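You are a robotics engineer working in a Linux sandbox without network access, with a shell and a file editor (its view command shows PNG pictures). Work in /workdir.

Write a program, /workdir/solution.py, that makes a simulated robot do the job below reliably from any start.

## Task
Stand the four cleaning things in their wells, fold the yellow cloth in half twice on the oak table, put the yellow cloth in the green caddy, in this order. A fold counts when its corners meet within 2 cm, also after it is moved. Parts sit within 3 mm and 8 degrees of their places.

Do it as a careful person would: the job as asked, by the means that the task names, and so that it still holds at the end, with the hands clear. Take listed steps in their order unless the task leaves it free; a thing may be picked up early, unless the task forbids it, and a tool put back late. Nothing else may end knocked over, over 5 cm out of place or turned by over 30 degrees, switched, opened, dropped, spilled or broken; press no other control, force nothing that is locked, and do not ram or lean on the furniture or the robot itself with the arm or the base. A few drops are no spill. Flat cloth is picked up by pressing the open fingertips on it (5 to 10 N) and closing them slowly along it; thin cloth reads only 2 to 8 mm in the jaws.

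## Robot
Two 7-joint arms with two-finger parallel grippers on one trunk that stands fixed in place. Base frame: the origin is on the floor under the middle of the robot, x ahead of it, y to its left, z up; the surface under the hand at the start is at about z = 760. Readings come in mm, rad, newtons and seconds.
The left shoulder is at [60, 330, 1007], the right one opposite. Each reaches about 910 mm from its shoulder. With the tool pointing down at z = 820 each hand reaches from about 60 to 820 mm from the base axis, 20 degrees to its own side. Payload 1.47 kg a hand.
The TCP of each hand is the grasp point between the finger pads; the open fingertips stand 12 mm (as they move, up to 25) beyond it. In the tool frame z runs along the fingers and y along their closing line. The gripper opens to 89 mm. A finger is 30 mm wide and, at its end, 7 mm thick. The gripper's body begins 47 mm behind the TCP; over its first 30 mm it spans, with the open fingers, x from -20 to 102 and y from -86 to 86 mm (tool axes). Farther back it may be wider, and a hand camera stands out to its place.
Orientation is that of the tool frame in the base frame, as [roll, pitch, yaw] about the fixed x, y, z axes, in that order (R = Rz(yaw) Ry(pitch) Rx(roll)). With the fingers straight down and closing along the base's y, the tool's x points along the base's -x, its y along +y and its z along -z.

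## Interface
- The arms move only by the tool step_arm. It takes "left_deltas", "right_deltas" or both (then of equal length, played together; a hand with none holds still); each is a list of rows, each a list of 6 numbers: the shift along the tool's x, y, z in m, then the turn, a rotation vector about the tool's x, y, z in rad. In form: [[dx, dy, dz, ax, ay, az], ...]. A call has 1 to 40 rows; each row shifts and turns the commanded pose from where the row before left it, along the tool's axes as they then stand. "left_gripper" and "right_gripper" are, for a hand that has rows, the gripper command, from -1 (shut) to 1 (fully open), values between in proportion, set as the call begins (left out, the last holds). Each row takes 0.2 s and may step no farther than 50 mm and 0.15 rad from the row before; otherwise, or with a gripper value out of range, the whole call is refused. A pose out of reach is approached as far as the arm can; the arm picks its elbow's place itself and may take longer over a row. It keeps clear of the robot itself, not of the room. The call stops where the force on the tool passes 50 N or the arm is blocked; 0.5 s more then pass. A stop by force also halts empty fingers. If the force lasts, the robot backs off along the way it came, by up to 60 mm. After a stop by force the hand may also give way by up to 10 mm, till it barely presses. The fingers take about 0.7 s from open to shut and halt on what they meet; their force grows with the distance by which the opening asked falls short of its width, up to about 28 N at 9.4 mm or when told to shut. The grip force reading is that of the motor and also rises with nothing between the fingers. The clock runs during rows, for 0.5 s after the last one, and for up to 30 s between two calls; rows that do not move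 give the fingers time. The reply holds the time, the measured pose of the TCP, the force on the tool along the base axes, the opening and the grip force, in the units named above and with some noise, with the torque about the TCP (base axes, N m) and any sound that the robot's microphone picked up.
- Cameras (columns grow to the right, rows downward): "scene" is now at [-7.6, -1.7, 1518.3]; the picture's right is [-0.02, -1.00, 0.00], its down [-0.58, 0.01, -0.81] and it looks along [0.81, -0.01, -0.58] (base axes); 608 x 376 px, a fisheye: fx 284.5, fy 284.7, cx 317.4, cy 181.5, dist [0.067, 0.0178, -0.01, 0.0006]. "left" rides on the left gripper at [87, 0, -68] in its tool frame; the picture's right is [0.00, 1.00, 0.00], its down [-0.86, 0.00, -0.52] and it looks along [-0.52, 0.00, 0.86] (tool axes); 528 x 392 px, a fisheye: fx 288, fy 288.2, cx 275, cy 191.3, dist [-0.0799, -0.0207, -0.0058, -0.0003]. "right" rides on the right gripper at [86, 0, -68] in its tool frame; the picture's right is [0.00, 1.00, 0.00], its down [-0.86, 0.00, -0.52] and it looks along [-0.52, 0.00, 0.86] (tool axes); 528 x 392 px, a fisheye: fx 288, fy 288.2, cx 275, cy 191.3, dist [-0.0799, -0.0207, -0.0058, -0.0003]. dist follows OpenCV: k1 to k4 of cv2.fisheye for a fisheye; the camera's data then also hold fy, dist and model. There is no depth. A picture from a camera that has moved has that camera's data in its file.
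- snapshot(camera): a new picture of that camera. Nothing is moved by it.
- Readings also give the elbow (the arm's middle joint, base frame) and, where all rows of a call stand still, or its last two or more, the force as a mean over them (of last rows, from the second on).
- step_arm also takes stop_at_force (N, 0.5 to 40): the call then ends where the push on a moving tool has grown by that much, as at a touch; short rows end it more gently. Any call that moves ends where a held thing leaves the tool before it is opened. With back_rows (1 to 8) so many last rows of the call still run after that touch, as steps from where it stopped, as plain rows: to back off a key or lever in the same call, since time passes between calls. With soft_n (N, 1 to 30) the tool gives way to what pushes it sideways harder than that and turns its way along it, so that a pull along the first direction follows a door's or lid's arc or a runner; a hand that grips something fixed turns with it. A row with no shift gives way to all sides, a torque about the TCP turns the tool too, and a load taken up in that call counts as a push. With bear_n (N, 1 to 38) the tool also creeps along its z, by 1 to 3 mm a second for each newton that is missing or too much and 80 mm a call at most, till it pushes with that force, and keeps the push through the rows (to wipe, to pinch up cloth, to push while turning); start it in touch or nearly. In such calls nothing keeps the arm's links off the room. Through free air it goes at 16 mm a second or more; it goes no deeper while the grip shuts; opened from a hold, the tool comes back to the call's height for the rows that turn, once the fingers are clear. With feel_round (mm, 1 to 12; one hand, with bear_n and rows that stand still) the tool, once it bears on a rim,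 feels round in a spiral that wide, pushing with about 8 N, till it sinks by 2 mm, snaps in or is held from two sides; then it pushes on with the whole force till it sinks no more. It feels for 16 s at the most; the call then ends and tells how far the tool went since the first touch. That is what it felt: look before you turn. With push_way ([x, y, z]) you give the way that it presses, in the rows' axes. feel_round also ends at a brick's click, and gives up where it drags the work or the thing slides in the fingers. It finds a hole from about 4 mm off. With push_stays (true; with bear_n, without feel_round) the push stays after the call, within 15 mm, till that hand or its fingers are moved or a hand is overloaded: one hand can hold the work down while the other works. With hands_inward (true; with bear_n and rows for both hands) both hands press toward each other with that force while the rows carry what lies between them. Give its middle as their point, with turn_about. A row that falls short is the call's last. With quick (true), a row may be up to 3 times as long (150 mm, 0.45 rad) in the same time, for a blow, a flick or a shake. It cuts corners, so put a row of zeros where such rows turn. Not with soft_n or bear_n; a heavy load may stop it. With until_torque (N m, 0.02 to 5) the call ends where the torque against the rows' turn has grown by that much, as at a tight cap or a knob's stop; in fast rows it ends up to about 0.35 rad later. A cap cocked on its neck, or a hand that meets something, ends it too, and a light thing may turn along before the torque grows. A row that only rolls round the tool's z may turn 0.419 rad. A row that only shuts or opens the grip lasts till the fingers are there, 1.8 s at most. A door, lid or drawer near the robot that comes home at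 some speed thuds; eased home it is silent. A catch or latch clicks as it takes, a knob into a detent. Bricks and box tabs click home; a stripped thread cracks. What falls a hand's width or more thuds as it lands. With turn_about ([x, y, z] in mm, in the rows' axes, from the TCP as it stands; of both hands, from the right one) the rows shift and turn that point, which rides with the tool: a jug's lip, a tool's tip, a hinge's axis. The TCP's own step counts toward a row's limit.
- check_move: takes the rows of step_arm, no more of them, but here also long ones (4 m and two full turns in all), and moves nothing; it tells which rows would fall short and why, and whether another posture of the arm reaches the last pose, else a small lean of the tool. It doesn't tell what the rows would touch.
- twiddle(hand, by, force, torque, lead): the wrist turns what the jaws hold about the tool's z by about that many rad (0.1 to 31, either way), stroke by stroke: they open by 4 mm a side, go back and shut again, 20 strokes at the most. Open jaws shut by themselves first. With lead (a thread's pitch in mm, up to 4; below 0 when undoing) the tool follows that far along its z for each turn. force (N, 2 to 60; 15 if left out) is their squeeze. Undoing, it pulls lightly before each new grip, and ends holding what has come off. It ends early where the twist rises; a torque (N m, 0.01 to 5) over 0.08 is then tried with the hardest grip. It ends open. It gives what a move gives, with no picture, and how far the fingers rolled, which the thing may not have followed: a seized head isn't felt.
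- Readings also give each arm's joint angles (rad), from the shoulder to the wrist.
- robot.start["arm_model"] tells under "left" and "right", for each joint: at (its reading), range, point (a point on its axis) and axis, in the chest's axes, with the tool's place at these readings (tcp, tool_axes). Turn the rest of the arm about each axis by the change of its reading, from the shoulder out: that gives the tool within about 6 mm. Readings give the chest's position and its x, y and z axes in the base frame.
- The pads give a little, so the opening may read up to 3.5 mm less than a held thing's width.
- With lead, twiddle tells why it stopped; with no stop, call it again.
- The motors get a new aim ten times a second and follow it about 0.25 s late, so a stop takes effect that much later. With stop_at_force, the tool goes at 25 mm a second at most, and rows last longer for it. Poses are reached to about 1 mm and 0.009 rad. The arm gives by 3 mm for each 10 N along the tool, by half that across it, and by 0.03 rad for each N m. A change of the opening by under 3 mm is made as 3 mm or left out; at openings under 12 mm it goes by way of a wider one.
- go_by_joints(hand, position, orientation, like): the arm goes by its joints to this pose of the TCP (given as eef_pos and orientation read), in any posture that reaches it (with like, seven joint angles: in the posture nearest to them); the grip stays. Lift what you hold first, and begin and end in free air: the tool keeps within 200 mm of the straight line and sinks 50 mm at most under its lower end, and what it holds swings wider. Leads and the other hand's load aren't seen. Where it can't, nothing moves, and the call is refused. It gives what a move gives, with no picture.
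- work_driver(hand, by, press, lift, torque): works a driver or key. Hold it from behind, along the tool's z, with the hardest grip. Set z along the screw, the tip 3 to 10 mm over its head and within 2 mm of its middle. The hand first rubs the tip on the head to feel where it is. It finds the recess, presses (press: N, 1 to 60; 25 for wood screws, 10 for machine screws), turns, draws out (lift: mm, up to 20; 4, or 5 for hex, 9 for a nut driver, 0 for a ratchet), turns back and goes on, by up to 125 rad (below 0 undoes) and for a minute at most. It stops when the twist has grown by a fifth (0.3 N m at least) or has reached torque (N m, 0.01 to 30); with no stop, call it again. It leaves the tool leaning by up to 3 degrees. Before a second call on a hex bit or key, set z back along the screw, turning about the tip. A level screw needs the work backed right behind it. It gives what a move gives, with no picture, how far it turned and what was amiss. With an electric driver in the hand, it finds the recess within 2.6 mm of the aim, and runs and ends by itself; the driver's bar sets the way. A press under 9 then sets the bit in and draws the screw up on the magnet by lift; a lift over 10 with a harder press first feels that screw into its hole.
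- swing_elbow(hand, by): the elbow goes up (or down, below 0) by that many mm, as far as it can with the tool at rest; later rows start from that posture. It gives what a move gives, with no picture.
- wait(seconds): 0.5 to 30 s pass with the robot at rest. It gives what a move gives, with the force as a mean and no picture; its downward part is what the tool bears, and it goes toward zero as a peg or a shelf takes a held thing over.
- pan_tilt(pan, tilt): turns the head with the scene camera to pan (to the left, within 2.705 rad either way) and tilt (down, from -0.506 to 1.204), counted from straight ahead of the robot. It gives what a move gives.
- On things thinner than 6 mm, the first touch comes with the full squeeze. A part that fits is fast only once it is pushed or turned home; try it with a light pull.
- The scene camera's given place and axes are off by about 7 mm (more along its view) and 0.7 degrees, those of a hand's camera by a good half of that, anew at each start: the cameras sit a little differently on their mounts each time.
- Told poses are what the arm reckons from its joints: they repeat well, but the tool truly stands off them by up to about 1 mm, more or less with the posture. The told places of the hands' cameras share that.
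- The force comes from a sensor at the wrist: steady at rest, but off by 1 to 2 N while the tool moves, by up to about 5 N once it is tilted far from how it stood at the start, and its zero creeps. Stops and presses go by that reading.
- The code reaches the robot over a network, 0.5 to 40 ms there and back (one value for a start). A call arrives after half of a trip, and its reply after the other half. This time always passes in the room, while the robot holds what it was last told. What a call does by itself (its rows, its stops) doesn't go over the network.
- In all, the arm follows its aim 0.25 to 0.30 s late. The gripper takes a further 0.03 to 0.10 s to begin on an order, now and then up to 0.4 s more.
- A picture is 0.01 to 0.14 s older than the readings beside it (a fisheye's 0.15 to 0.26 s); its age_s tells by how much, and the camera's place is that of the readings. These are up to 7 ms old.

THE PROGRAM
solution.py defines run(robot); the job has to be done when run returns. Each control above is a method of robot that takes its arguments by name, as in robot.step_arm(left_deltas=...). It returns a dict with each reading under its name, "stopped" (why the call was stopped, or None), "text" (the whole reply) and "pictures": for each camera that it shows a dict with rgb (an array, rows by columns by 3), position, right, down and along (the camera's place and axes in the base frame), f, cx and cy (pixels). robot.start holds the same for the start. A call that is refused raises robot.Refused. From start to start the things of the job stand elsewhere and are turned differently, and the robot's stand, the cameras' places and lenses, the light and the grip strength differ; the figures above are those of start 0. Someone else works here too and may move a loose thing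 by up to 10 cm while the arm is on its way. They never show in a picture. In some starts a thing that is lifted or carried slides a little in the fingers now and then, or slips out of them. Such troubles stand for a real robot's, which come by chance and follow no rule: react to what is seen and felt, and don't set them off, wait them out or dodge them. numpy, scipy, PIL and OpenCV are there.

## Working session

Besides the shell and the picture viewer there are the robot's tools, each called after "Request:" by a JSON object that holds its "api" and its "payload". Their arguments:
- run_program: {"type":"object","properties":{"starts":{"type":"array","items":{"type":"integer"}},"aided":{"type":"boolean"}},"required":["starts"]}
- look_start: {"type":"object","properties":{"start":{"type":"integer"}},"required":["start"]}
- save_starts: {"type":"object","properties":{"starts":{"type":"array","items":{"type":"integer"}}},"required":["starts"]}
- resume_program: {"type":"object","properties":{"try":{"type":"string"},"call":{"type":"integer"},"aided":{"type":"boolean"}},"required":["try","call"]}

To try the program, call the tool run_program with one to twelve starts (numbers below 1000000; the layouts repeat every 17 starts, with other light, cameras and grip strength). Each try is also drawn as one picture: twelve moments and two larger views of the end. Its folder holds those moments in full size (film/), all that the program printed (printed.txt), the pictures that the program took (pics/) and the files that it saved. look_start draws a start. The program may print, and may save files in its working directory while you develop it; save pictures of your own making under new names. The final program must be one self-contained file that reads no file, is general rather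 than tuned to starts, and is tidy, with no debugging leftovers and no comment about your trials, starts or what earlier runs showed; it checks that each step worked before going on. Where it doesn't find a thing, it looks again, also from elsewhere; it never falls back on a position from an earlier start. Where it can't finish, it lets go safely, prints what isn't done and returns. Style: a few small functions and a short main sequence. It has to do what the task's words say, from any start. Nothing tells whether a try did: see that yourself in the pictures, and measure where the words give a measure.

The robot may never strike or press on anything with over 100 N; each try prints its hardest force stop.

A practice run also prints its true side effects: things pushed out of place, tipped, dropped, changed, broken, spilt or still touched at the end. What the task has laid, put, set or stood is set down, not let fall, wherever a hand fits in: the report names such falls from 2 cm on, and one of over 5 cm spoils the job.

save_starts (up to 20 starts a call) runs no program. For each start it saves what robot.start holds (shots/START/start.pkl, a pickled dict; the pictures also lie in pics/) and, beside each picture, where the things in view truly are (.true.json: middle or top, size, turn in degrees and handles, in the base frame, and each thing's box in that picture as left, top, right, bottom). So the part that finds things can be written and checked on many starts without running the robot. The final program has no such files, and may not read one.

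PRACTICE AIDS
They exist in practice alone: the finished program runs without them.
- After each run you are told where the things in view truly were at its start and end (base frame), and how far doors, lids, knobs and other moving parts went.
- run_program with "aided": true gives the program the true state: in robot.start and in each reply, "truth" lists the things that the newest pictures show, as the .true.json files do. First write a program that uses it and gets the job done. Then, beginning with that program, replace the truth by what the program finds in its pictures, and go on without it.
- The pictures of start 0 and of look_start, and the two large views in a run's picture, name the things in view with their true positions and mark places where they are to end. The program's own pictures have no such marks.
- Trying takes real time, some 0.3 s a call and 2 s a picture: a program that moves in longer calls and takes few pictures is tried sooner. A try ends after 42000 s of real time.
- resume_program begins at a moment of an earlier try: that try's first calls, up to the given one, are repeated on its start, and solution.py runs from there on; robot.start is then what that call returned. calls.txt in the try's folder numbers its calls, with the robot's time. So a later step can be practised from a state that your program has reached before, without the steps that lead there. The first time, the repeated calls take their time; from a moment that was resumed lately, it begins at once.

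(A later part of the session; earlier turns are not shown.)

View /tmp/sheet189.png

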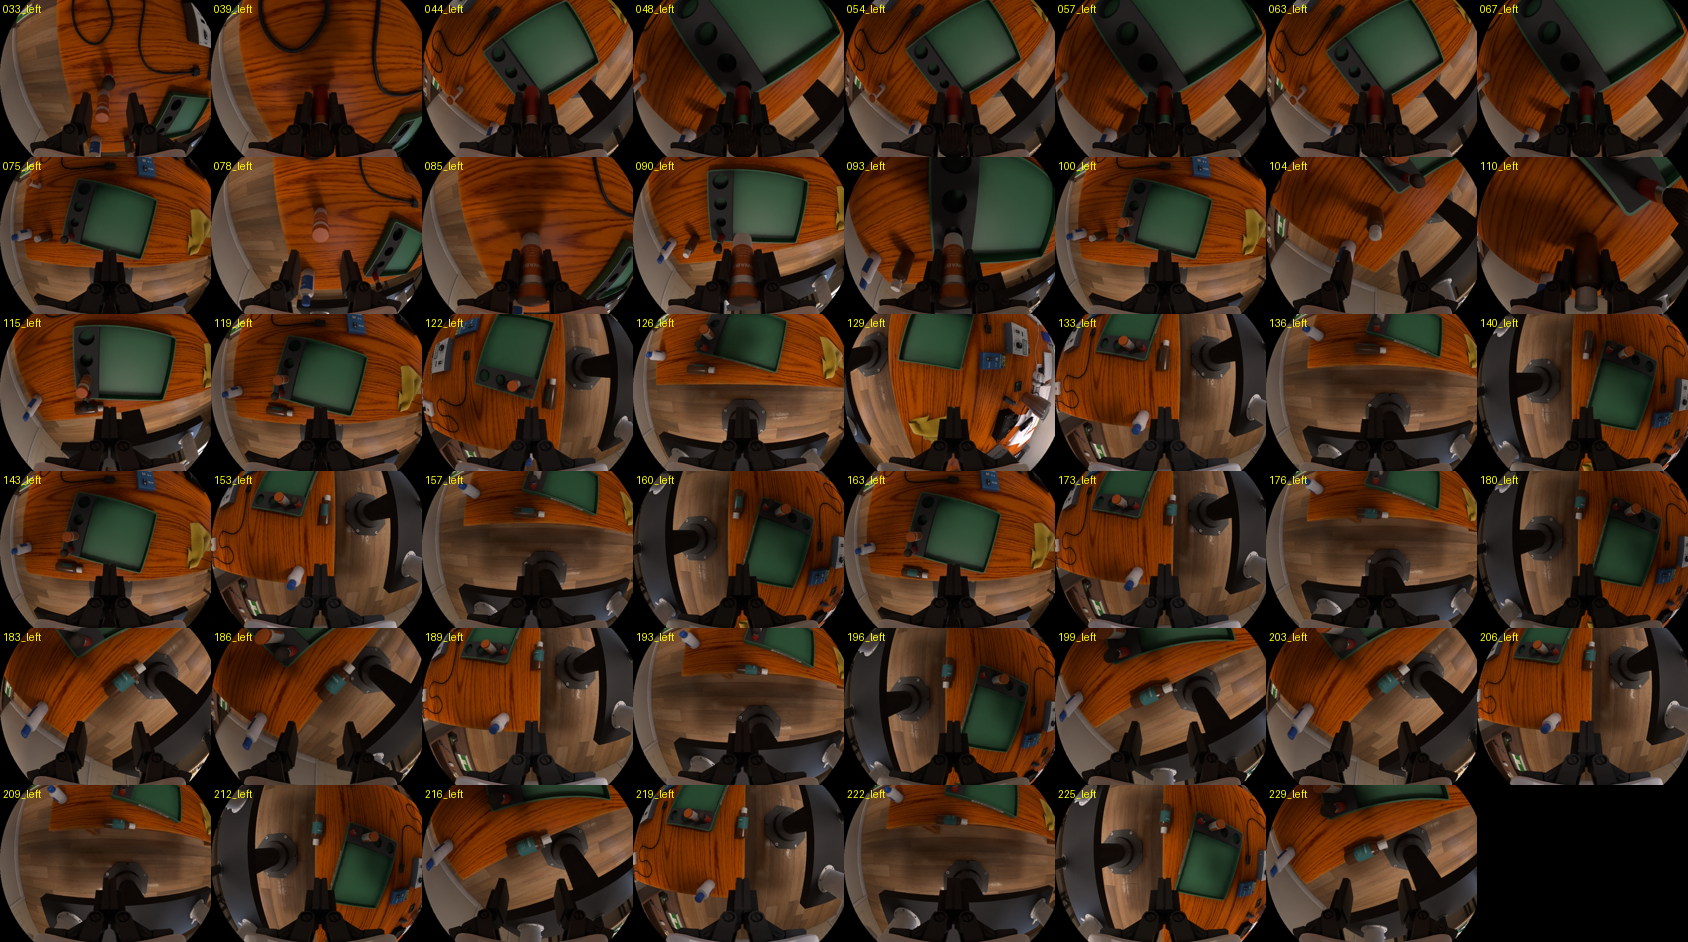

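View /tmp/sheet193.png

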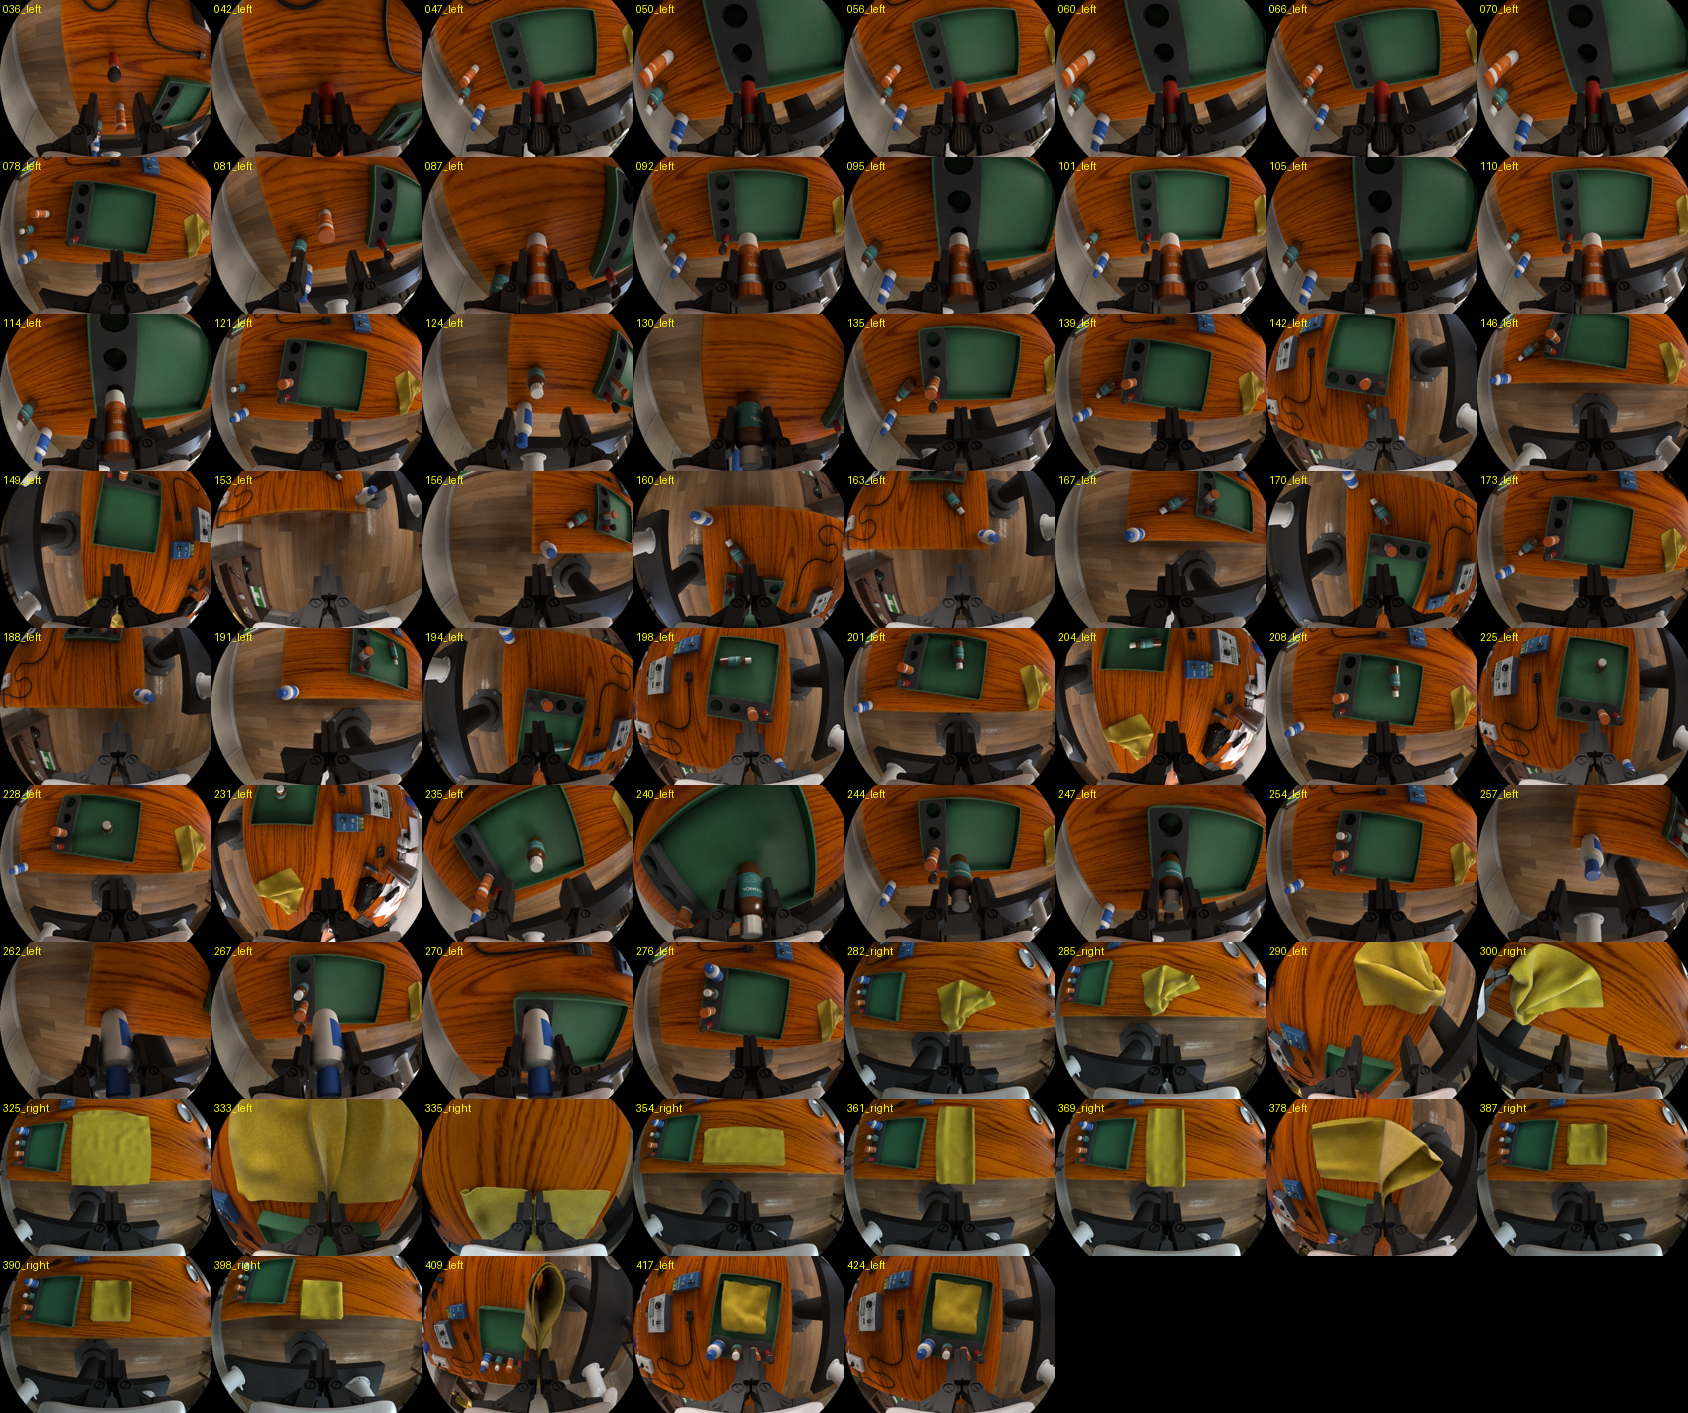

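View /tmp/sheet196.png

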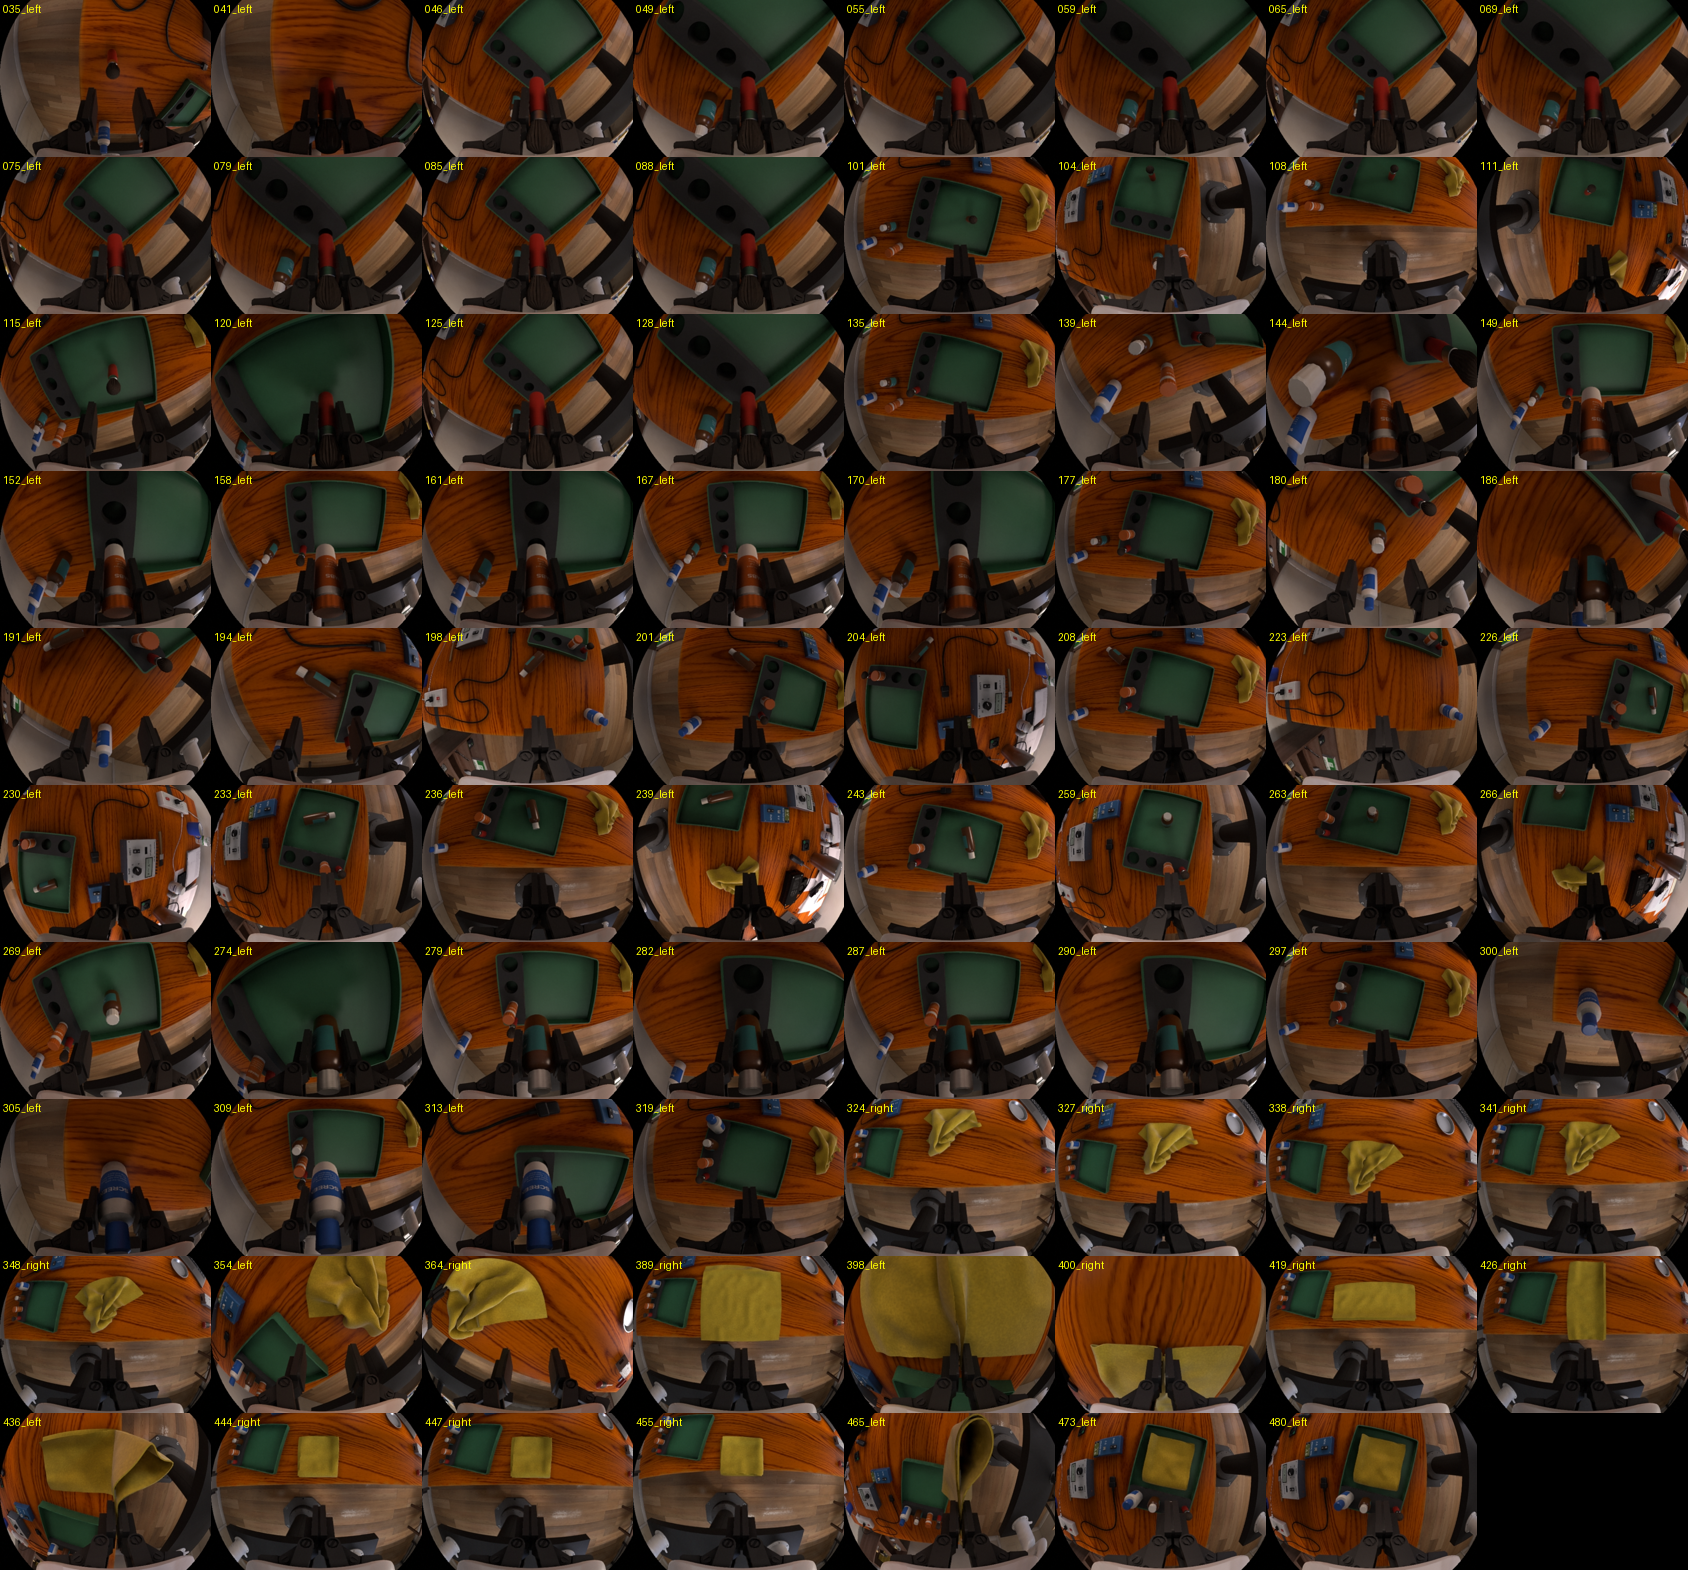

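```bash
cd /workdir; sed -n 140,490p solution.py; cat mk.sh; ls src dev
```

```text
        return self.place[:2] + ray[..., :2] * (TABLE - self.place[2]) / ray[..., 2:]

    def sample(self, image, points):
        """The values of an image of this view at a two-dimensional array of points."""
        return cv2.remap(np.float32(image), np.float32(self.pixels(points)), None, cv2.INTER_LINEAR)

    def colour(self, names):
        """The mask of the unhidden pixels that have one of the named colours."""
        return np.any([self.masks[name] for name in names.split()], 0) * self.clear

    def map(self, names, xy, z):
        """Where, of a grid of places at one height, the named colours are seen."""
        return self.sample(self.colour(names), at_height(xy, z))


def grain_matches(a, b, centre, half=200):
    """Pairs of pixels at which two views show the same grain of the table."""
    xy = grid(centre, half)
    bare = a.map('wood', xy, TABLE) * b.map('wood', xy, TABLE)
    grain = [v.sample(v.rgb[..., :2].sum(2), at_height(xy, TABLE)) for v in (a, b)]
    grain = [cv2.GaussianBlur(g, (0, 0), 1) / (cv2.GaussianBlur(g, (0, 0), 8) + 5) for g in grain]
    pairs = []
    for i, j in itertools.product(range(40, 2 * half - 40, 24), repeat=2):
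        patch = np.s_[i - 24:i + 25, j - 24:j + 25]
        if bare[patch].mean() > .93:
            score = cv2.matchTemplate(grain[1][i - 40:i + 41, j - 40:j + 41], grain[0][patch], cv2.TM_CCOEFF_NORMED)
            if score.max() > .7:
                pairs.append([a.pixels(at_height(xy[i, j], TABLE)),
                              b.pixels(at_height(xy[i, j] + peak(score) - 16, TABLE))])
    return np.reshape(pairs, (-1, 2, 2))


def fit_mount(views, centre):
    """The error of a camera's mount that makes its views agree on the table's grain."""
    matches = [(a, b, grain_matches(a, b, centre)) for a, b in itertools.combinations(views, 2)]

    def misfit(mount):
        apart = [a.corrected(mount).on_table(m[:, 0]) - b.corrected(mount).on_table(m[:, 1]) for a, b, m in matches]
        return np.concatenate([np.concatenate(apart).ravel(), mount / 4])
    return least_squares(misfit, np.zeros(6), loss='soft_l1', f_scale=.7).x


def edge_strength(view, points, normals, weights, shifts):
    """For each shift of an outline, how strongly the picture changes across it."""
    points = points + at_height(shifts.reshape(-1, 1, 2), 0)
    inner, outer = (view.sample(view.rgb, points + at_height(side * normals, 0)) for side in (-.7, .7))
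    change = np.sqrt(norm((inner - outer) * [.6, .8, 1.4], axis=2) + 4)
    return (change @ weights).reshape(shifts.shape[:-1])


def silhouette(view, item, foot):
    """Points and outward normals of the outline that an upright item shows to a view."""
    height, radius = np.transpose(item.profile)
    z = np.unique(np.r_[np.arange(0, height[-1], 2.), height])
    r, z = np.interp(z, height, radius), z + foot[2]
    scale = (view.place[2] - foot[2]) / (view.place[2] - z)
    middles, radii = (foot - view.place)[:2] * scale[:, None], r * scale
    around = heading(np.linspace(0, 2 * pi, 72, endpoint=False))
    rings = middles[:, None] + radii[:, None, None] * around
    ring, k = np.nonzero((norm(rings[:, :, None] - middles, axis=3) > radii - .02).all(2))
    return at_height(foot[:2] + r[ring, None] * around[k], z[ring]), around[k]


def radius_of(item, height):
    return np.interp(height, *np.transpose(item.profile))


def width_of(item):
    return 2 * item.profile[1][1]


def likeness(view, item, xy, base):
    """For a grid of places, how well a view shows the item's colours there, set off from both sides."""
    toward = view.place[:2] - xy
    toward /= norm(toward, axis=2, keepdims=True) + 1e-9
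    aside, marks = turned(toward, pi / 2), []
    for k, (z, names) in enumerate(item.marks):
        r = radius_of(item, z)
        front = xy + (k > 0) * r * toward
        on, *beside = (view.sample(view.tone, at_height(front + side * max(r + 7, 15) * aside, base + z))
                       for side in (0, 1, -1))
        contrast = norm(beside - on, axis=3).min(0)
        mark = view.map(names, front, base + z) * (contrast / .14).clip(0, 1)
        marks.append(.6 * mark + .4 * cv2.dilate(mark, None))
    ground = np.maximum(*(view.map('wood orange', xy + side * aside, base) for side in (26, -26)))
    return cv2.GaussianBlur(marks[0] ** .5 * np.mean(marks[1:], 0) ** 1.5 * (1 + np.maximum(ground, base > TABLE)) / 2, (0, 0), 1)


def fit_item(views, item, foot, up_to=120, half=8):
    """The foot of an upright item, refined on its outline up to a height."""
    for shifts in (grid((0, 0), half, .8), grid((0, 0), 1.2, .1)):
        outlines = [silhouette(view, item, foot) for view in views]
        strength = sum(edge_strength(view, points, normals, points[:, 2] < foot[2] + up_to, shifts)
                       for view, (points, normals) in zip(views, outlines))
        foot = foot + at_height(shifts[peak(strength)], 0)
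    return foot


def find_item(views, item, centre, half, caddy):
    """The foot of an item that stands on the table or in the tray within a square, or None."""
    xy = grid(centre, half, 2)
    base = np.where(caddy.covers(xy), TRAY, TABLE)
    scores = [likeness(view, item, xy, base) * ~caddy.on_foam(xy) for view in views]
    best = peak(np.sum(np.power(scores, 3), 0))
    seen = [view for view, score in zip(views, scores) if score[best] > .42]
    return fit_item(seen, item, at_height(xy[best], base[best])) if seen else None


def colour_bands(view, item, tcp, heights):
    """How the colour changes along the held item, for each of the heights at which it may be gripped."""
    z = item.profile[-1][0] - np.arange(4, 62)
    front = at_height(tcp[:2] + np.outer(radius_of(item, z), unit((view.place - tcp)[:2])), tcp[2] + z)
    return np.diff(view.sample(cv2.blur(view.tone, (15, 3)), front - np.outer(heights, [0, 0, 1])[:, None]), axis=1)


def grip_height(view, item, tcp, bands):
    """The height at which the item is held now; it may have slid in the jaws since it showed these bands."""
    heights = item.grip + np.arange(-4, 42, .5)
    return heights[(bands * colour_bands(view, item, tcp, heights)).sum((1, 2)).argmax()]


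def lying_parts(item, way):
    """Weights, on a grid around a lying item's grip, for its shape against its surroundings, its cap and its body."""
    length = item.profile[-1][0]
    z, aside = np.moveaxis(turned(grid((0, 0), 90, 2), -way) + [item.grip, 0], -1, 0)
    out = np.maximum(abs(aside) - radius_of(item, z), abs(z - length / 2) - length / 2)
    inside, around, cap, body = (np.float32(part / part.sum()) for part in (
        out < 0, (out > 1) & (out < 8), (out < -2) & (z > length - 14), (out < -2) & (z < 55)))
    return inside - around, cap, body


def find_fallen(views, item, centre, half, caddy):
    """Where within a square an item lies on its side, by its grip, and which way its top points; or None."""
    def share(masks, points):
        seen = sum(view.sample(view.clear, points) for view in views)
        return sum(view.sample(mask * view.clear, points) for view, mask in zip(views, masks)) / np.maximum(seen, 1)
    things = [1 - (view.colour('green yellow') | view.masks['wood'] & ~view.masks['orange']) for view in views]
    dark, cap, body = ([view.colour(names) for view in views] for names in ('dark', item.marks[0][1], item.marks[3][1]))
    xy, ways, scores = grid(centre, half + 90, 2), np.arange(0, 2 * pi, .08), 0
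    for base in (TRAY, RIM - 4):
        points = at_height(xy, base + width_of(item) / 2)
        images = share(things, points) - share(dark, points) * caddy.on_foam(xy), share(cap, points), share(body, points)
        fits = np.array([[cv2.matchTemplate(*pair, cv2.TM_CCORR) for pair in zip(images, lying_parts(item, way))] for way in ways])
        scores = np.maximum(scores, fits[:, 0] * (fits[:, 1] / .8).clip(0, 1) * (fits[:, 2] / .5).clip(0, 1))
    k, i, j = peak(scores)
    return (grid(centre, half, 2)[i, j], ways[k]) if scores[k, i, j] > .56 else None


class Caddy(namedtuple('Caddy', 'middle yaw')):
    """The caddy's place; its yaw points from the wells to the tray."""

    def point(self, along, across=0.):
        return self.middle + turned(np.stack(np.broadcast_arrays(along, across), -1), self.yaw)

    def well(self, item):
        return self.point(WELL_ROW, item.well)

    def covers(self, xy):
        return (abs(turned(xy - self.middle, -self.yaw)) < [126, 96]).all(-1)

    def on_foam(self, xy):
        return self.covers(xy) & ((xy - self.middle) @ heading(self.yaw) < -66)

    def walls(self):
        s = np.linspace(-1, 1, 40)
        return np.concatenate([self.point(u, 94 * s) for u in (-124, -66, 124)] + [self.point(124 * s, v) for v in (-94, 94)])

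    def outline(self):
        """Points and outward normals of the wells' mouths and of the foam around them."""
        around, s = heading(np.linspace(0, 2 * pi, 48, endpoint=False)), np.linspace(-.85, .85, 24)
        points = [self.well(item) + (width_of(item) / 2 + .5) * around for item in ITEMS]
        normals = [around] * len(ITEMS)
        for side in (-1, 1):
            points += [self.point(WELL_ROW + 28.4 * side, 92 * s), self.point(WELL_ROW + 28 * s, 92.4 * side)]
            normals += [heading(self.yaw + a + 0 * s) for a in (0, pi / 2)]
        return at_height(np.concatenate(points), RIM), np.concatenate(normals)


def fit_caddy(views, caddy, half):
    """The caddy's place, refined on the edges that the views show."""
    for half, step in ((half, 1), (1.6, .2)):
        shifts, points = grid((0, 0), half, step), caddy.outline()[0]
        seen = [view.sample(cv2.erode(view.clear, np.ones((9, 9))), points[None])[0] for view in views]
        turns = [Caddy(caddy.point(WELL_ROW) - WELL_ROW * heading(yaw), yaw)
                 for yaw in caddy.yaw + np.arange(-4, 5) * step / 90]
        strength = np.array([sum(edge_strength(view, *c.outline(), weights, shifts)
                                 for view, weights in zip(views, seen)) for c in turns])
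        k, i, j = peak(strength)
        caddy = Caddy(turns[k].middle + shifts[i, j], turns[k].yaw)
    return caddy


def find_caddy(views, centre, half, yaws=np.arange(0, 2 * pi, .05)):
    """The caddy with its middle within a square, or None. A part of it may be hidden."""
    xy, local = grid(centre, half + 172, 4), grid((0, 0), 172, 4)
    green, dark, yellow = (np.mean([v.map(c, xy, RIM) for v in views], 0) for c in ('green', 'dark', 'yellow'))
    foreign = np.mean([v.sample(v.clear, at_height(xy, RIM)) for v in views], 0) - green - dark - yellow
    scores = []
    for yaw in yaws:
        inside, foam = Caddy(0, yaw).covers(local), Caddy(0, yaw).on_foam(local)
        parts = ((green, 2. * (inside & ~foam) - 1), (dark, .5 * foam), (foreign, -1. * inside))
        scores.append(sum(cv2.matchTemplate(seen, np.float32(part), cv2.TM_CCORR) for seen, part in parts))
    k, i, j = peak(np.array(scores))
    if scores[k][i, j] < 400:
        return None
    return fit_caddy(views, Caddy(grid(centre, half, 4)[i, j], yaws[k]), 11)


# ---------------------------------------------------------------- moving

def pose(point, yaw, lean=(0, 0)):
    return np.array([*point, yaw, *lean], float)


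ACROSS = -1.5 * pi  # the yaw that closes along x with the camera on the right
PARKED = {LEFT: (pose((470, 130, 1000), ACROSS), [-.4, .2, .9, 1.8, -.1, 1.3, -1]),
          RIGHT: (pose((540, -560, 1000), -pi), [.3, .4, -.9, 1.6, .3, 1.3, -.6])}


def tool_axes(q):
    leaning = Rotation.from_rotvec([q[5], -q[4], 0]) * Rotation.from_rotvec([0, 0, q[3]])
    return leaning.as_matrix() @ np.diag([-1., 1, -1])


def pose_of(point, axes, near):
    """The pose with these tool axes, its yaw within half a turn of `near`."""
    lean = axes[:2, 2] / (norm(axes[:2, 2]) + 1e-12) * np.arccos(np.clip(-axes[2, 2], -1, 1))
    return pose(point, wrap(-angle(tool_axes(pose(point, 0, lean)).T @ axes[:, 0]), near - pi), lean)


def raised(q, by):
    return q + [0, 0, by, 0, 0, 0]


def azimuth(hand, point):
    return angle(point[:2] - SHOULDER[hand][:2])


def stretch_of(hand, q):
    """How far the wrist is from the shoulder; the arm allows 645 mm."""
    z = tool_axes(q)[:, 2]
    wrist = q[:3] - 247 * z - SHOULDER[hand]
    return np.hypot(wrist @ z, norm(wrist - (wrist @ z) * z) - 76)


def reaching(hand, point, yaw, lean=(0, 0), part=(0, 0, 0), limit=625):
    """The pose that brings a part of the tool to a point, leaning outward if the arm needs it."""
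    for extra in np.arange(0, 1, .02):
        q = pose(point, yaw, lean + extra * heading(azimuth(hand, point)))
        q[:3] -= tool_axes(q) @ part
        if stretch_of(hand, q) < limit:
            break
    return q


class Arms:
    """The robot with its newest readings. A goal is a dict of poses by hand."""

    def __init__(self, robot):
        self.robot, self.state = robot, robot.start
        self.mounts = {hand: np.zeros(6) for hand in BOTH}

    def read(self, hand, name):
        return np.array(self.state[f'{hand}_{name}'], float)

    def pose(self, hand):
        point = self.read(hand, 'eef_pos')
        roll = self.read(hand, 'joint angles')[6] * (1 if hand == LEFT else -1)
        axes = Rotation.from_euler('xyz', self.read(hand, 'orientation')).as_matrix()
        return pose_of(point, axes, azimuth(hand, point) + roll - pi)

    def step(self, rows, opening=None, **options):
        """Plays rows, given by hand, and returns why they were stopped, or None."""
        for hand in rows:
            options[hand + '_deltas'] = np.array(rows[hand], float).tolist()
            if opening is not None:
                options[hand + '_gripper'] = float(np.clip(opening / 44.4 - 1, -1, 1))
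        self.state = self.robot.step_arm(**options)
        return self.state['stopped']

    def stay(self, hands, count=1, **options):
        return self.step({hand: np.zeros((count, 6)) for hand in hands}, **options)

    def attempt(self, *goals, stride=45, **options):
        """Moves straight from goal to goal and returns why that was stopped, or None."""
        hands = list(goals[0])
        way = [np.array([self.pose(hand) for hand in hands])]
        for goal in goals:
            change = np.array([goal[hand] for hand in hands]) - way[-1]
            count = max(1, *norm(change[:, :3], axis=1) / stride, *norm(change[:, 3:], axis=1) / .125)
            way += list(np.linspace(way[-1], way[-1] + change, int(np.ceil(count)) + 1)[1:])
        rows = np.array([[[*tool_axes(a).T @ (b - a)[:3] / 1000,
                           *Rotation.from_matrix(tool_axes(a).T @ tool_axes(b)).as_rotvec()]
                          for a, b in zip(before, after)] for before, after in zip(way, way[1:])])
        for first in range(0, len(rows), 40):
            if self.step(dict(zip(hands, rows[first:first + 40].swapaxes(0, 1))), **options):
                break
        return self.state['stopped']

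    def move(self, *goals, **options):
        """Moves through the goals and makes sure of the last one."""
        for way in (goals, goals[-1:]):
            stopped = self.attempt(*way, **options)
            if stopped and 'left the tool' in stopped:
                stopped = self.attempt(*way, **options)
            if stopped:
                raise Failed(f'the arm was stopped ({stopped})')
            short = max(norm((self.pose(hand) - q)[:3]) for hand, q in goals[-1].items())
            if short < 12:
                return
        raise Failed('a place is out of reach')

    def lift(self, hands, by, **options):
        poses = {hand: raised(self.pose(hand), by) for hand in hands}
        self.move({hand: reaching(hand, q[:3], q[3], q[4:], limit=642) for hand, q in poses.items()}, **options)

    def park(self, hand):
        """Takes a hand aside and gives its arm a posture that is far from the joints' ends."""
        q, joints = PARKED[hand]
        orientation = Rotation.from_matrix(tool_axes(q)).as_euler('xyz').tolist()
        with contextlib.suppress(Failed):
            self.move({hand: q})
        with contextlib.suppress(self.robot.Refused):
            self.state = self.robot.go_by_joints(hand=hand, position=q[:3].tolist(), orientation=orientation, like=joints)

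    def look(self, hand):
        self.robot.wait(seconds=.5)
        picture = self.robot.snapshot(camera=hand)['pictures'][hand]
        return View(picture, self.read(hand, 'grip_width')).corrected(self.mounts[hand])


def viewpoint(hand, xy, z, yaw):
    """The pose whose camera looks nearly straight down from this place."""
    return reaching(hand, at_height(xy, z), yaw, -.4 * heading(yaw), CAMERA)


def survey(arms):
    """Looks over the table from four sides with each hand and calibrates the cameras on that."""
    views = {hand: [] for hand in BOTH}
    arms.lift(BOTH, 60, opening=0)
    for x, y, yaw in ((540, 260, -.5), (590, 230, -pi / 2), (620, 320, -pi), (590, 370, -1.45 * pi)):
        arms.move({LEFT: viewpoint(LEFT, (x, y), 1150, yaw), RIGHT: viewpoint(RIGHT, (x, y - 600), 1150, yaw)})
        for hand in BOTH:
            views[hand].append(arms.look(hand))
    for hand in BOTH:
        arms.mounts[hand] = fit_mount(views[hand], (640, SHOULDER[hand][1] * .9))
    return [view.corrected(arms.mounts[hand]) for hand in BOTH for view in views[hand]]


# ---------------------------------------------------------------- the cleaning things

#!/bin/bash
# usage: mk.sh [dev main]
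cd /workdir
if [ -z "$1" ]; then cat src/p?.py > solution.py; else cat src/p?.py dev/shim.py dev/$1.py > solution.py; fi
python -c "import ast;ast.parse(open('solution.py').read())" && wc -l solution.py
dev:
a34.py
a35.py
a36.py
a37.py
a38.py
a39.py
a40.py
a41.py
a42.py
a43.py
a44.py
a45.py
a46.py
b2.py
base.py
cal.py
cam.py
e1.py
e10.py
e11.py
e12.py
e13.py
e14.py
e15.py
e16.py
e17.py
e18.py
e19.py
e2.py
e20.py
e21.py
e22.py
e23.py
e3.py
e4.py
e5.py
e6.py
e7.py
e8.py
e9.py
ed.py
folds.py
hang.py
held.pkl
ik.py
l3.py
l4.py
l5.py
l6.py
l7.py
m1.py
m2.py
m3.py
m4.py
m5.py
m6.py
m7.py
m8.py
mkres.py
mounts.pkl
moved.py
multi.py
off.py
offs.py
r1.py
r10.py
r11.py
r12.py
r2.py
r3.py
r4.py
r5.py
r6.py
r7.py
r8.py
r9.py
raw.py
res.py
rr.py
sheet84.py
shim.py
sp.py
st.py
t1.py
t10.py
t11.py
t12.py
t13.py
t14.py
t15.py
t16.py
t17.py
t18.py
t19.py
t2.py
t20.py
t21.py
t22.py
t23.py
t24.py
t25.py
t26.py
t3.py
t30.py
t31.py
t32.py
t33.py
t34.py
t35.py
t4.py
t40.py
t41.py
t42.py
t43.py
t44.py
t45.py
t46.py
t47.py
t48.py
t49.py
t5.py
t50.py
t51.py
t52.py
t53.py
t54.py
t6.py
t60.py
t61.py
t62.py
t7.py
t8.py
t9.py
tops.py
tr2.py
tray.py
wid.py
wrap.py

src:
p1.py
p2.py
p3.py
p4.py
p5.py
p6.py
```

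```bash
cd /workdir
cat dev/shim.py; cat dev/m4.py; cat dev/m8.py; ls runs/078_start170; head -60 runs/078_start170/printed.txt | cut -c1-220
```

```text
# ======== development shim
import time, traceback, json, pickle, warnings
warnings.simplefilter('ignore')
_LOG = open('log.txt', 'w'); _T = {}; _S = {'calls': 0, 'pics': [], 't0': time.time(), 'stack': []}
def _r(x):
    if isinstance(x, (np.ndarray, float, np.floating)): return np.round(x, 2 if np.max(np.abs(x), initial=0) < 10 else 1).tolist()
    if isinstance(x, Item): return x.name
    if isinstance(x, (tuple, list)): return [_r(y) for y in x]
    if isinstance(x, dict): return {_r(k): _r(v) for k, v in x.items()}
    return x if isinstance(x, (str, int, bool, type(None))) else '.'
def log(*a): print(*[_r(x) for x in a], file=_LOG, flush=True)
class _Spy:
    def __init__(s, r): s.r = r; s.start = r.start; s.Refused = r.Refused; s.note(r.start)
    def note(s, rep):
        for x in rep.get('truth') or []: _T[x['name'] + ('T' if 'top' in x else '')] = x
        if 'left_eef_pos' in rep: _S['s'] = rep
    def __getattr__(s, n):
        def f(**k):
            rep = getattr(s.r, n)(**k); s.note(rep); _S['calls'] += 1
            if n == 'snapshot':
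                _S['pics'].append(dict(call=_S['calls'], cam=k['camera'], where=[f.name for f in traceback.extract_stack()[:-1] if 'solution' in f.filename and f.name not in ('g', 'run', 'look')],
                    state={a: b for a, b in _S['s'].items() if a.startswith(('left_', 'right_'))}, truth={a: b for a, b in _T.items() if a in _KEEP}))
                json.dump(_S['pics'], open('pics.json', 'w'))
            elif rep.get('stopped') or 'feel_round' in k:
                log('   ! call', _S['calls'], [a for a in k if not a.endswith(('deltas', 'gripper'))], (rep.get("stopped") or "")[:110].replace("the force on the tool changed by as much as was asked; the commanded pose now li","touch"), *_hands([h for h in BOTH if h + '_deltas' in k]), rep['text'][:260] if 'feel_round' in k else '')
            return rep
        return f
_KEEP = [i.name for i in ITEMS] + ['green caddy', 'yellow cloth']
def _hands(hs=BOTH):
    s = _S['s']; return [f"{h[0]}{np.round(s[h+'_eef_pos'],1).tolist()} F{s[h+'_contact_force']} w{s[h+'_grip_width']}" for h in hs]
def _truth(name, a):
    it = [x for x in a if isinstance(x, Item)]
    if it and it[0].name in _T:
        t = _T[it[0].name]; return ['T', t['centre'], t.get('tilt')]
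    if 'caddy' in name and 'green caddy' in _T: return ['T', _T['green caddy']['centre'][:2], round(np.radians(_T['green caddy']['yaw']) % (2 * pi), 3)]
    c = _T.get('yellow cloth')
    if c and name in _CLOTH:
        o = np.array(c['own_corners']); return ['T', o.astype(int).tolist(), 'gaps', [round(float(norm(o[i] - o[j]))) for i, j in ((0, 3), (1, 2), (0, 1), (2, 3))], 'max', round(float(norm(o[:, None] - o, axis=2).max())), c['lies_open']]
    return []
_CLOTH = ()
def _watch(*names):
    for name in names:
        def make(f, name):
            def g(*a, **k):
                try: r = f(*a, **k)
                except Exception as e:
                    log('XX', name, repr(e)[:160], 'line', [t.lineno for t in traceback.extract_tb(e.__traceback__) if t.name != 'g'], *_hands(), *_truth(name, a), 'c', _S['calls']); raise
                log(name, *[x for x in a if isinstance(x, (Item, str))], '->', r, *_truth(name, a), 'c', _S['calls'], 't', _S['s']['t']); return r
            return g
        if name in globals(): globals()[name] = make(globals()[name], name)
def _main(robot, body):
    try: body(_Spy(robot))
    except Exception: log('EXC', [l.strip() for l in traceback.format_exc().splitlines() if 'line' in l or l[0] != ' '][-4:])
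    log('END t', _S['s']['t'], 'wall', round(time.time() - _S['t0']))
_mv=Arms.move
def _move(self,*g,**o):
    try: return _mv(self,*g,**o)
    except Failed as e:
        if 'reach' in str(e):
            log('   SHORT',g[-1],{h:self.pose(h) for h in g[-1]},[self.state[h+'_joint angles'] for h in g[-1]],self.state['text'][:200])
            st=self.step; self.step=lambda rows,**k:log('   CHECK',self.robot.check_move(**{h+'_deltas':rows[h].tolist() for h in rows})['text'][:900])
            self.attempt(g[-1]); self.step=st
        raise
Arms.move=_move
_CLOTH=('overlook','fetch_heap','take_corner','pinch','spread','fold_once','square_up','scoop','fold_again','put_in_caddy','draw_taut','slide','pinch_middles','smooth_flap','flatten','check_tray')
_watch('fit_mount','pick_item','insert_item','in_well','stand_items','fetch_heap','is_pleated','pinch','pinch_middles','spread','fold_once','square_up','scoop','fold_again','put_in_caddy','draw_taut','slide','cloth_lane','check_fold','let_go','has_flap','smooth_flap','flatten','check_tray')
STEPS=tuple((n,globals().get(f.__name__,f)) for n,f in STEPS)
if globals().get('_NOITEMS'): STEPS=STEPS[:1]+STEPS[2:]
_r0=_r
def _r(x):
    if isinstance(x,np.ndarray) and x.size>12: return '.'
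    if isinstance(x,np.bool_): return bool(x)
    return _r0(x)
_tr=_truth
def _truth(n,a):
    t=_tr('overlook',a) if n=='put_in_caddy' else _tr(n,a)
    return t+(['w',_S['s']['left_grip_width'],_S['s']['right_grip_width']] if n in('pinch','scoop','draw_taut') else [])
_p=pinch
def pinch(arms,places,*w):
    o0=np.array(_T['yellow cloth']['own_corners'])[:,:2]
    r=_p(arms,places,*w)
    if len(places)==2:
        o=np.array(_T['yellow cloth']['own_corners'])[:,:2]; L=[]
        for h,i in((LEFT,0),(RIGHT,1)):
            q=arms.pose(h); e=heading(q[3]+pi/2); e*=np.sign(e[0]); L+=[(tips_of(q)[:2]-o[i])@e]
        log('   legs',L,'aim',[(tips_of(places[h])[:2]-o0[i])@-heading(places[h][3]+pi/2) for i,h in enumerate(BOTH)],'act',[(tips_of(arms.pose(h))[:2]-o0[i])@-heading(places[h][3]+pi/2) for i,h in enumerate(BOTH)])
    return r
_st=Arms.stay
def _stay(self,hands,count=1,**o):
    r=_st(self,hands,count,**o)
    if o=={'opening':0}: log('   shut',self.read(LEFT,'grip_width'),self.read(LEFT,'gripper_force'))
    return r
Arms.stay=_stay
_fc=Bench.follow_caddy
def _follow(self,*a):
    r=_fc(self,*a); t=_T.get('green caddy')
    if t and (r or self.view is not None): log('   follow',r,self.caddy.middle-t['centre'][:2],wrap(self.caddy.yaw-np.radians(t['yaw'])))
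    return r
Bench.follow_caddy=_follow
_run=run
def _body(robot):
    _run(robot); log('FINAL',*_tr('overlook',[]),_tr('caddy',[]))
def run(robot): _main(robot,_body)
_mv2=Arms.move
def _move2(self,*g,**o):
    r=_mv2(self,*g,**o)
    if any(f.name=='lay_in_tray' for f in traceback.extract_stack()):
        log('   lay',_T['green caddy']['centre'][:2],_T['green caddy']['yaw'],self.read(LEFT,'contact_force'))
        if o.get('stride')==18: self.look(LEFT)
    return r
Arms.move=_move2
# items only; stored places are falsified (as if things had been moved) and some inserts are made to fail
STEPS=STEPS[:2]; _rng=np.random.default_rng(); _failed=set(); _ins=insert_item; _pick=pick_item; _moved=set()
def _off(): return _rng.uniform(50,100)*heading(_rng.uniform(0,2*pi))
def pick_item(bench,item):
    if item not in _moved and bench.feet[item] is not None:
        _moved.add(item); o=_off(); bench.feet[item]=bench.feet[item]+at_height(o,0); log('MOVED',item,o)
    return _pick(bench,item)
def insert_item(bench,item,lean,bands):
    first=item not in _failed; _failed.add(item); k=len(_failed)
    if first and k%2:
        o=_off(); bench.caddy=Caddy(bench.caddy.middle+o,bench.caddy.yaw+_rng.uniform(-.2,.2)); log('MOVED caddy',o)
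    elif first:
        at=bench.arms.attempt; bench.arms.attempt=lambda *g,**o:None if o.get('stop_at_force')==4 else at(*g,**o); log('FORCED FAIL',item)
        try: return _ins(bench,item,lean,bands)
        finally: del bench.arms.attempt
    return _ins(bench,item,lean,bands)
_watch('locate','set_down')
calls.txt
film
film.png
log.txt
pics
pics.json
printed.txt
solution.py
Done.
```

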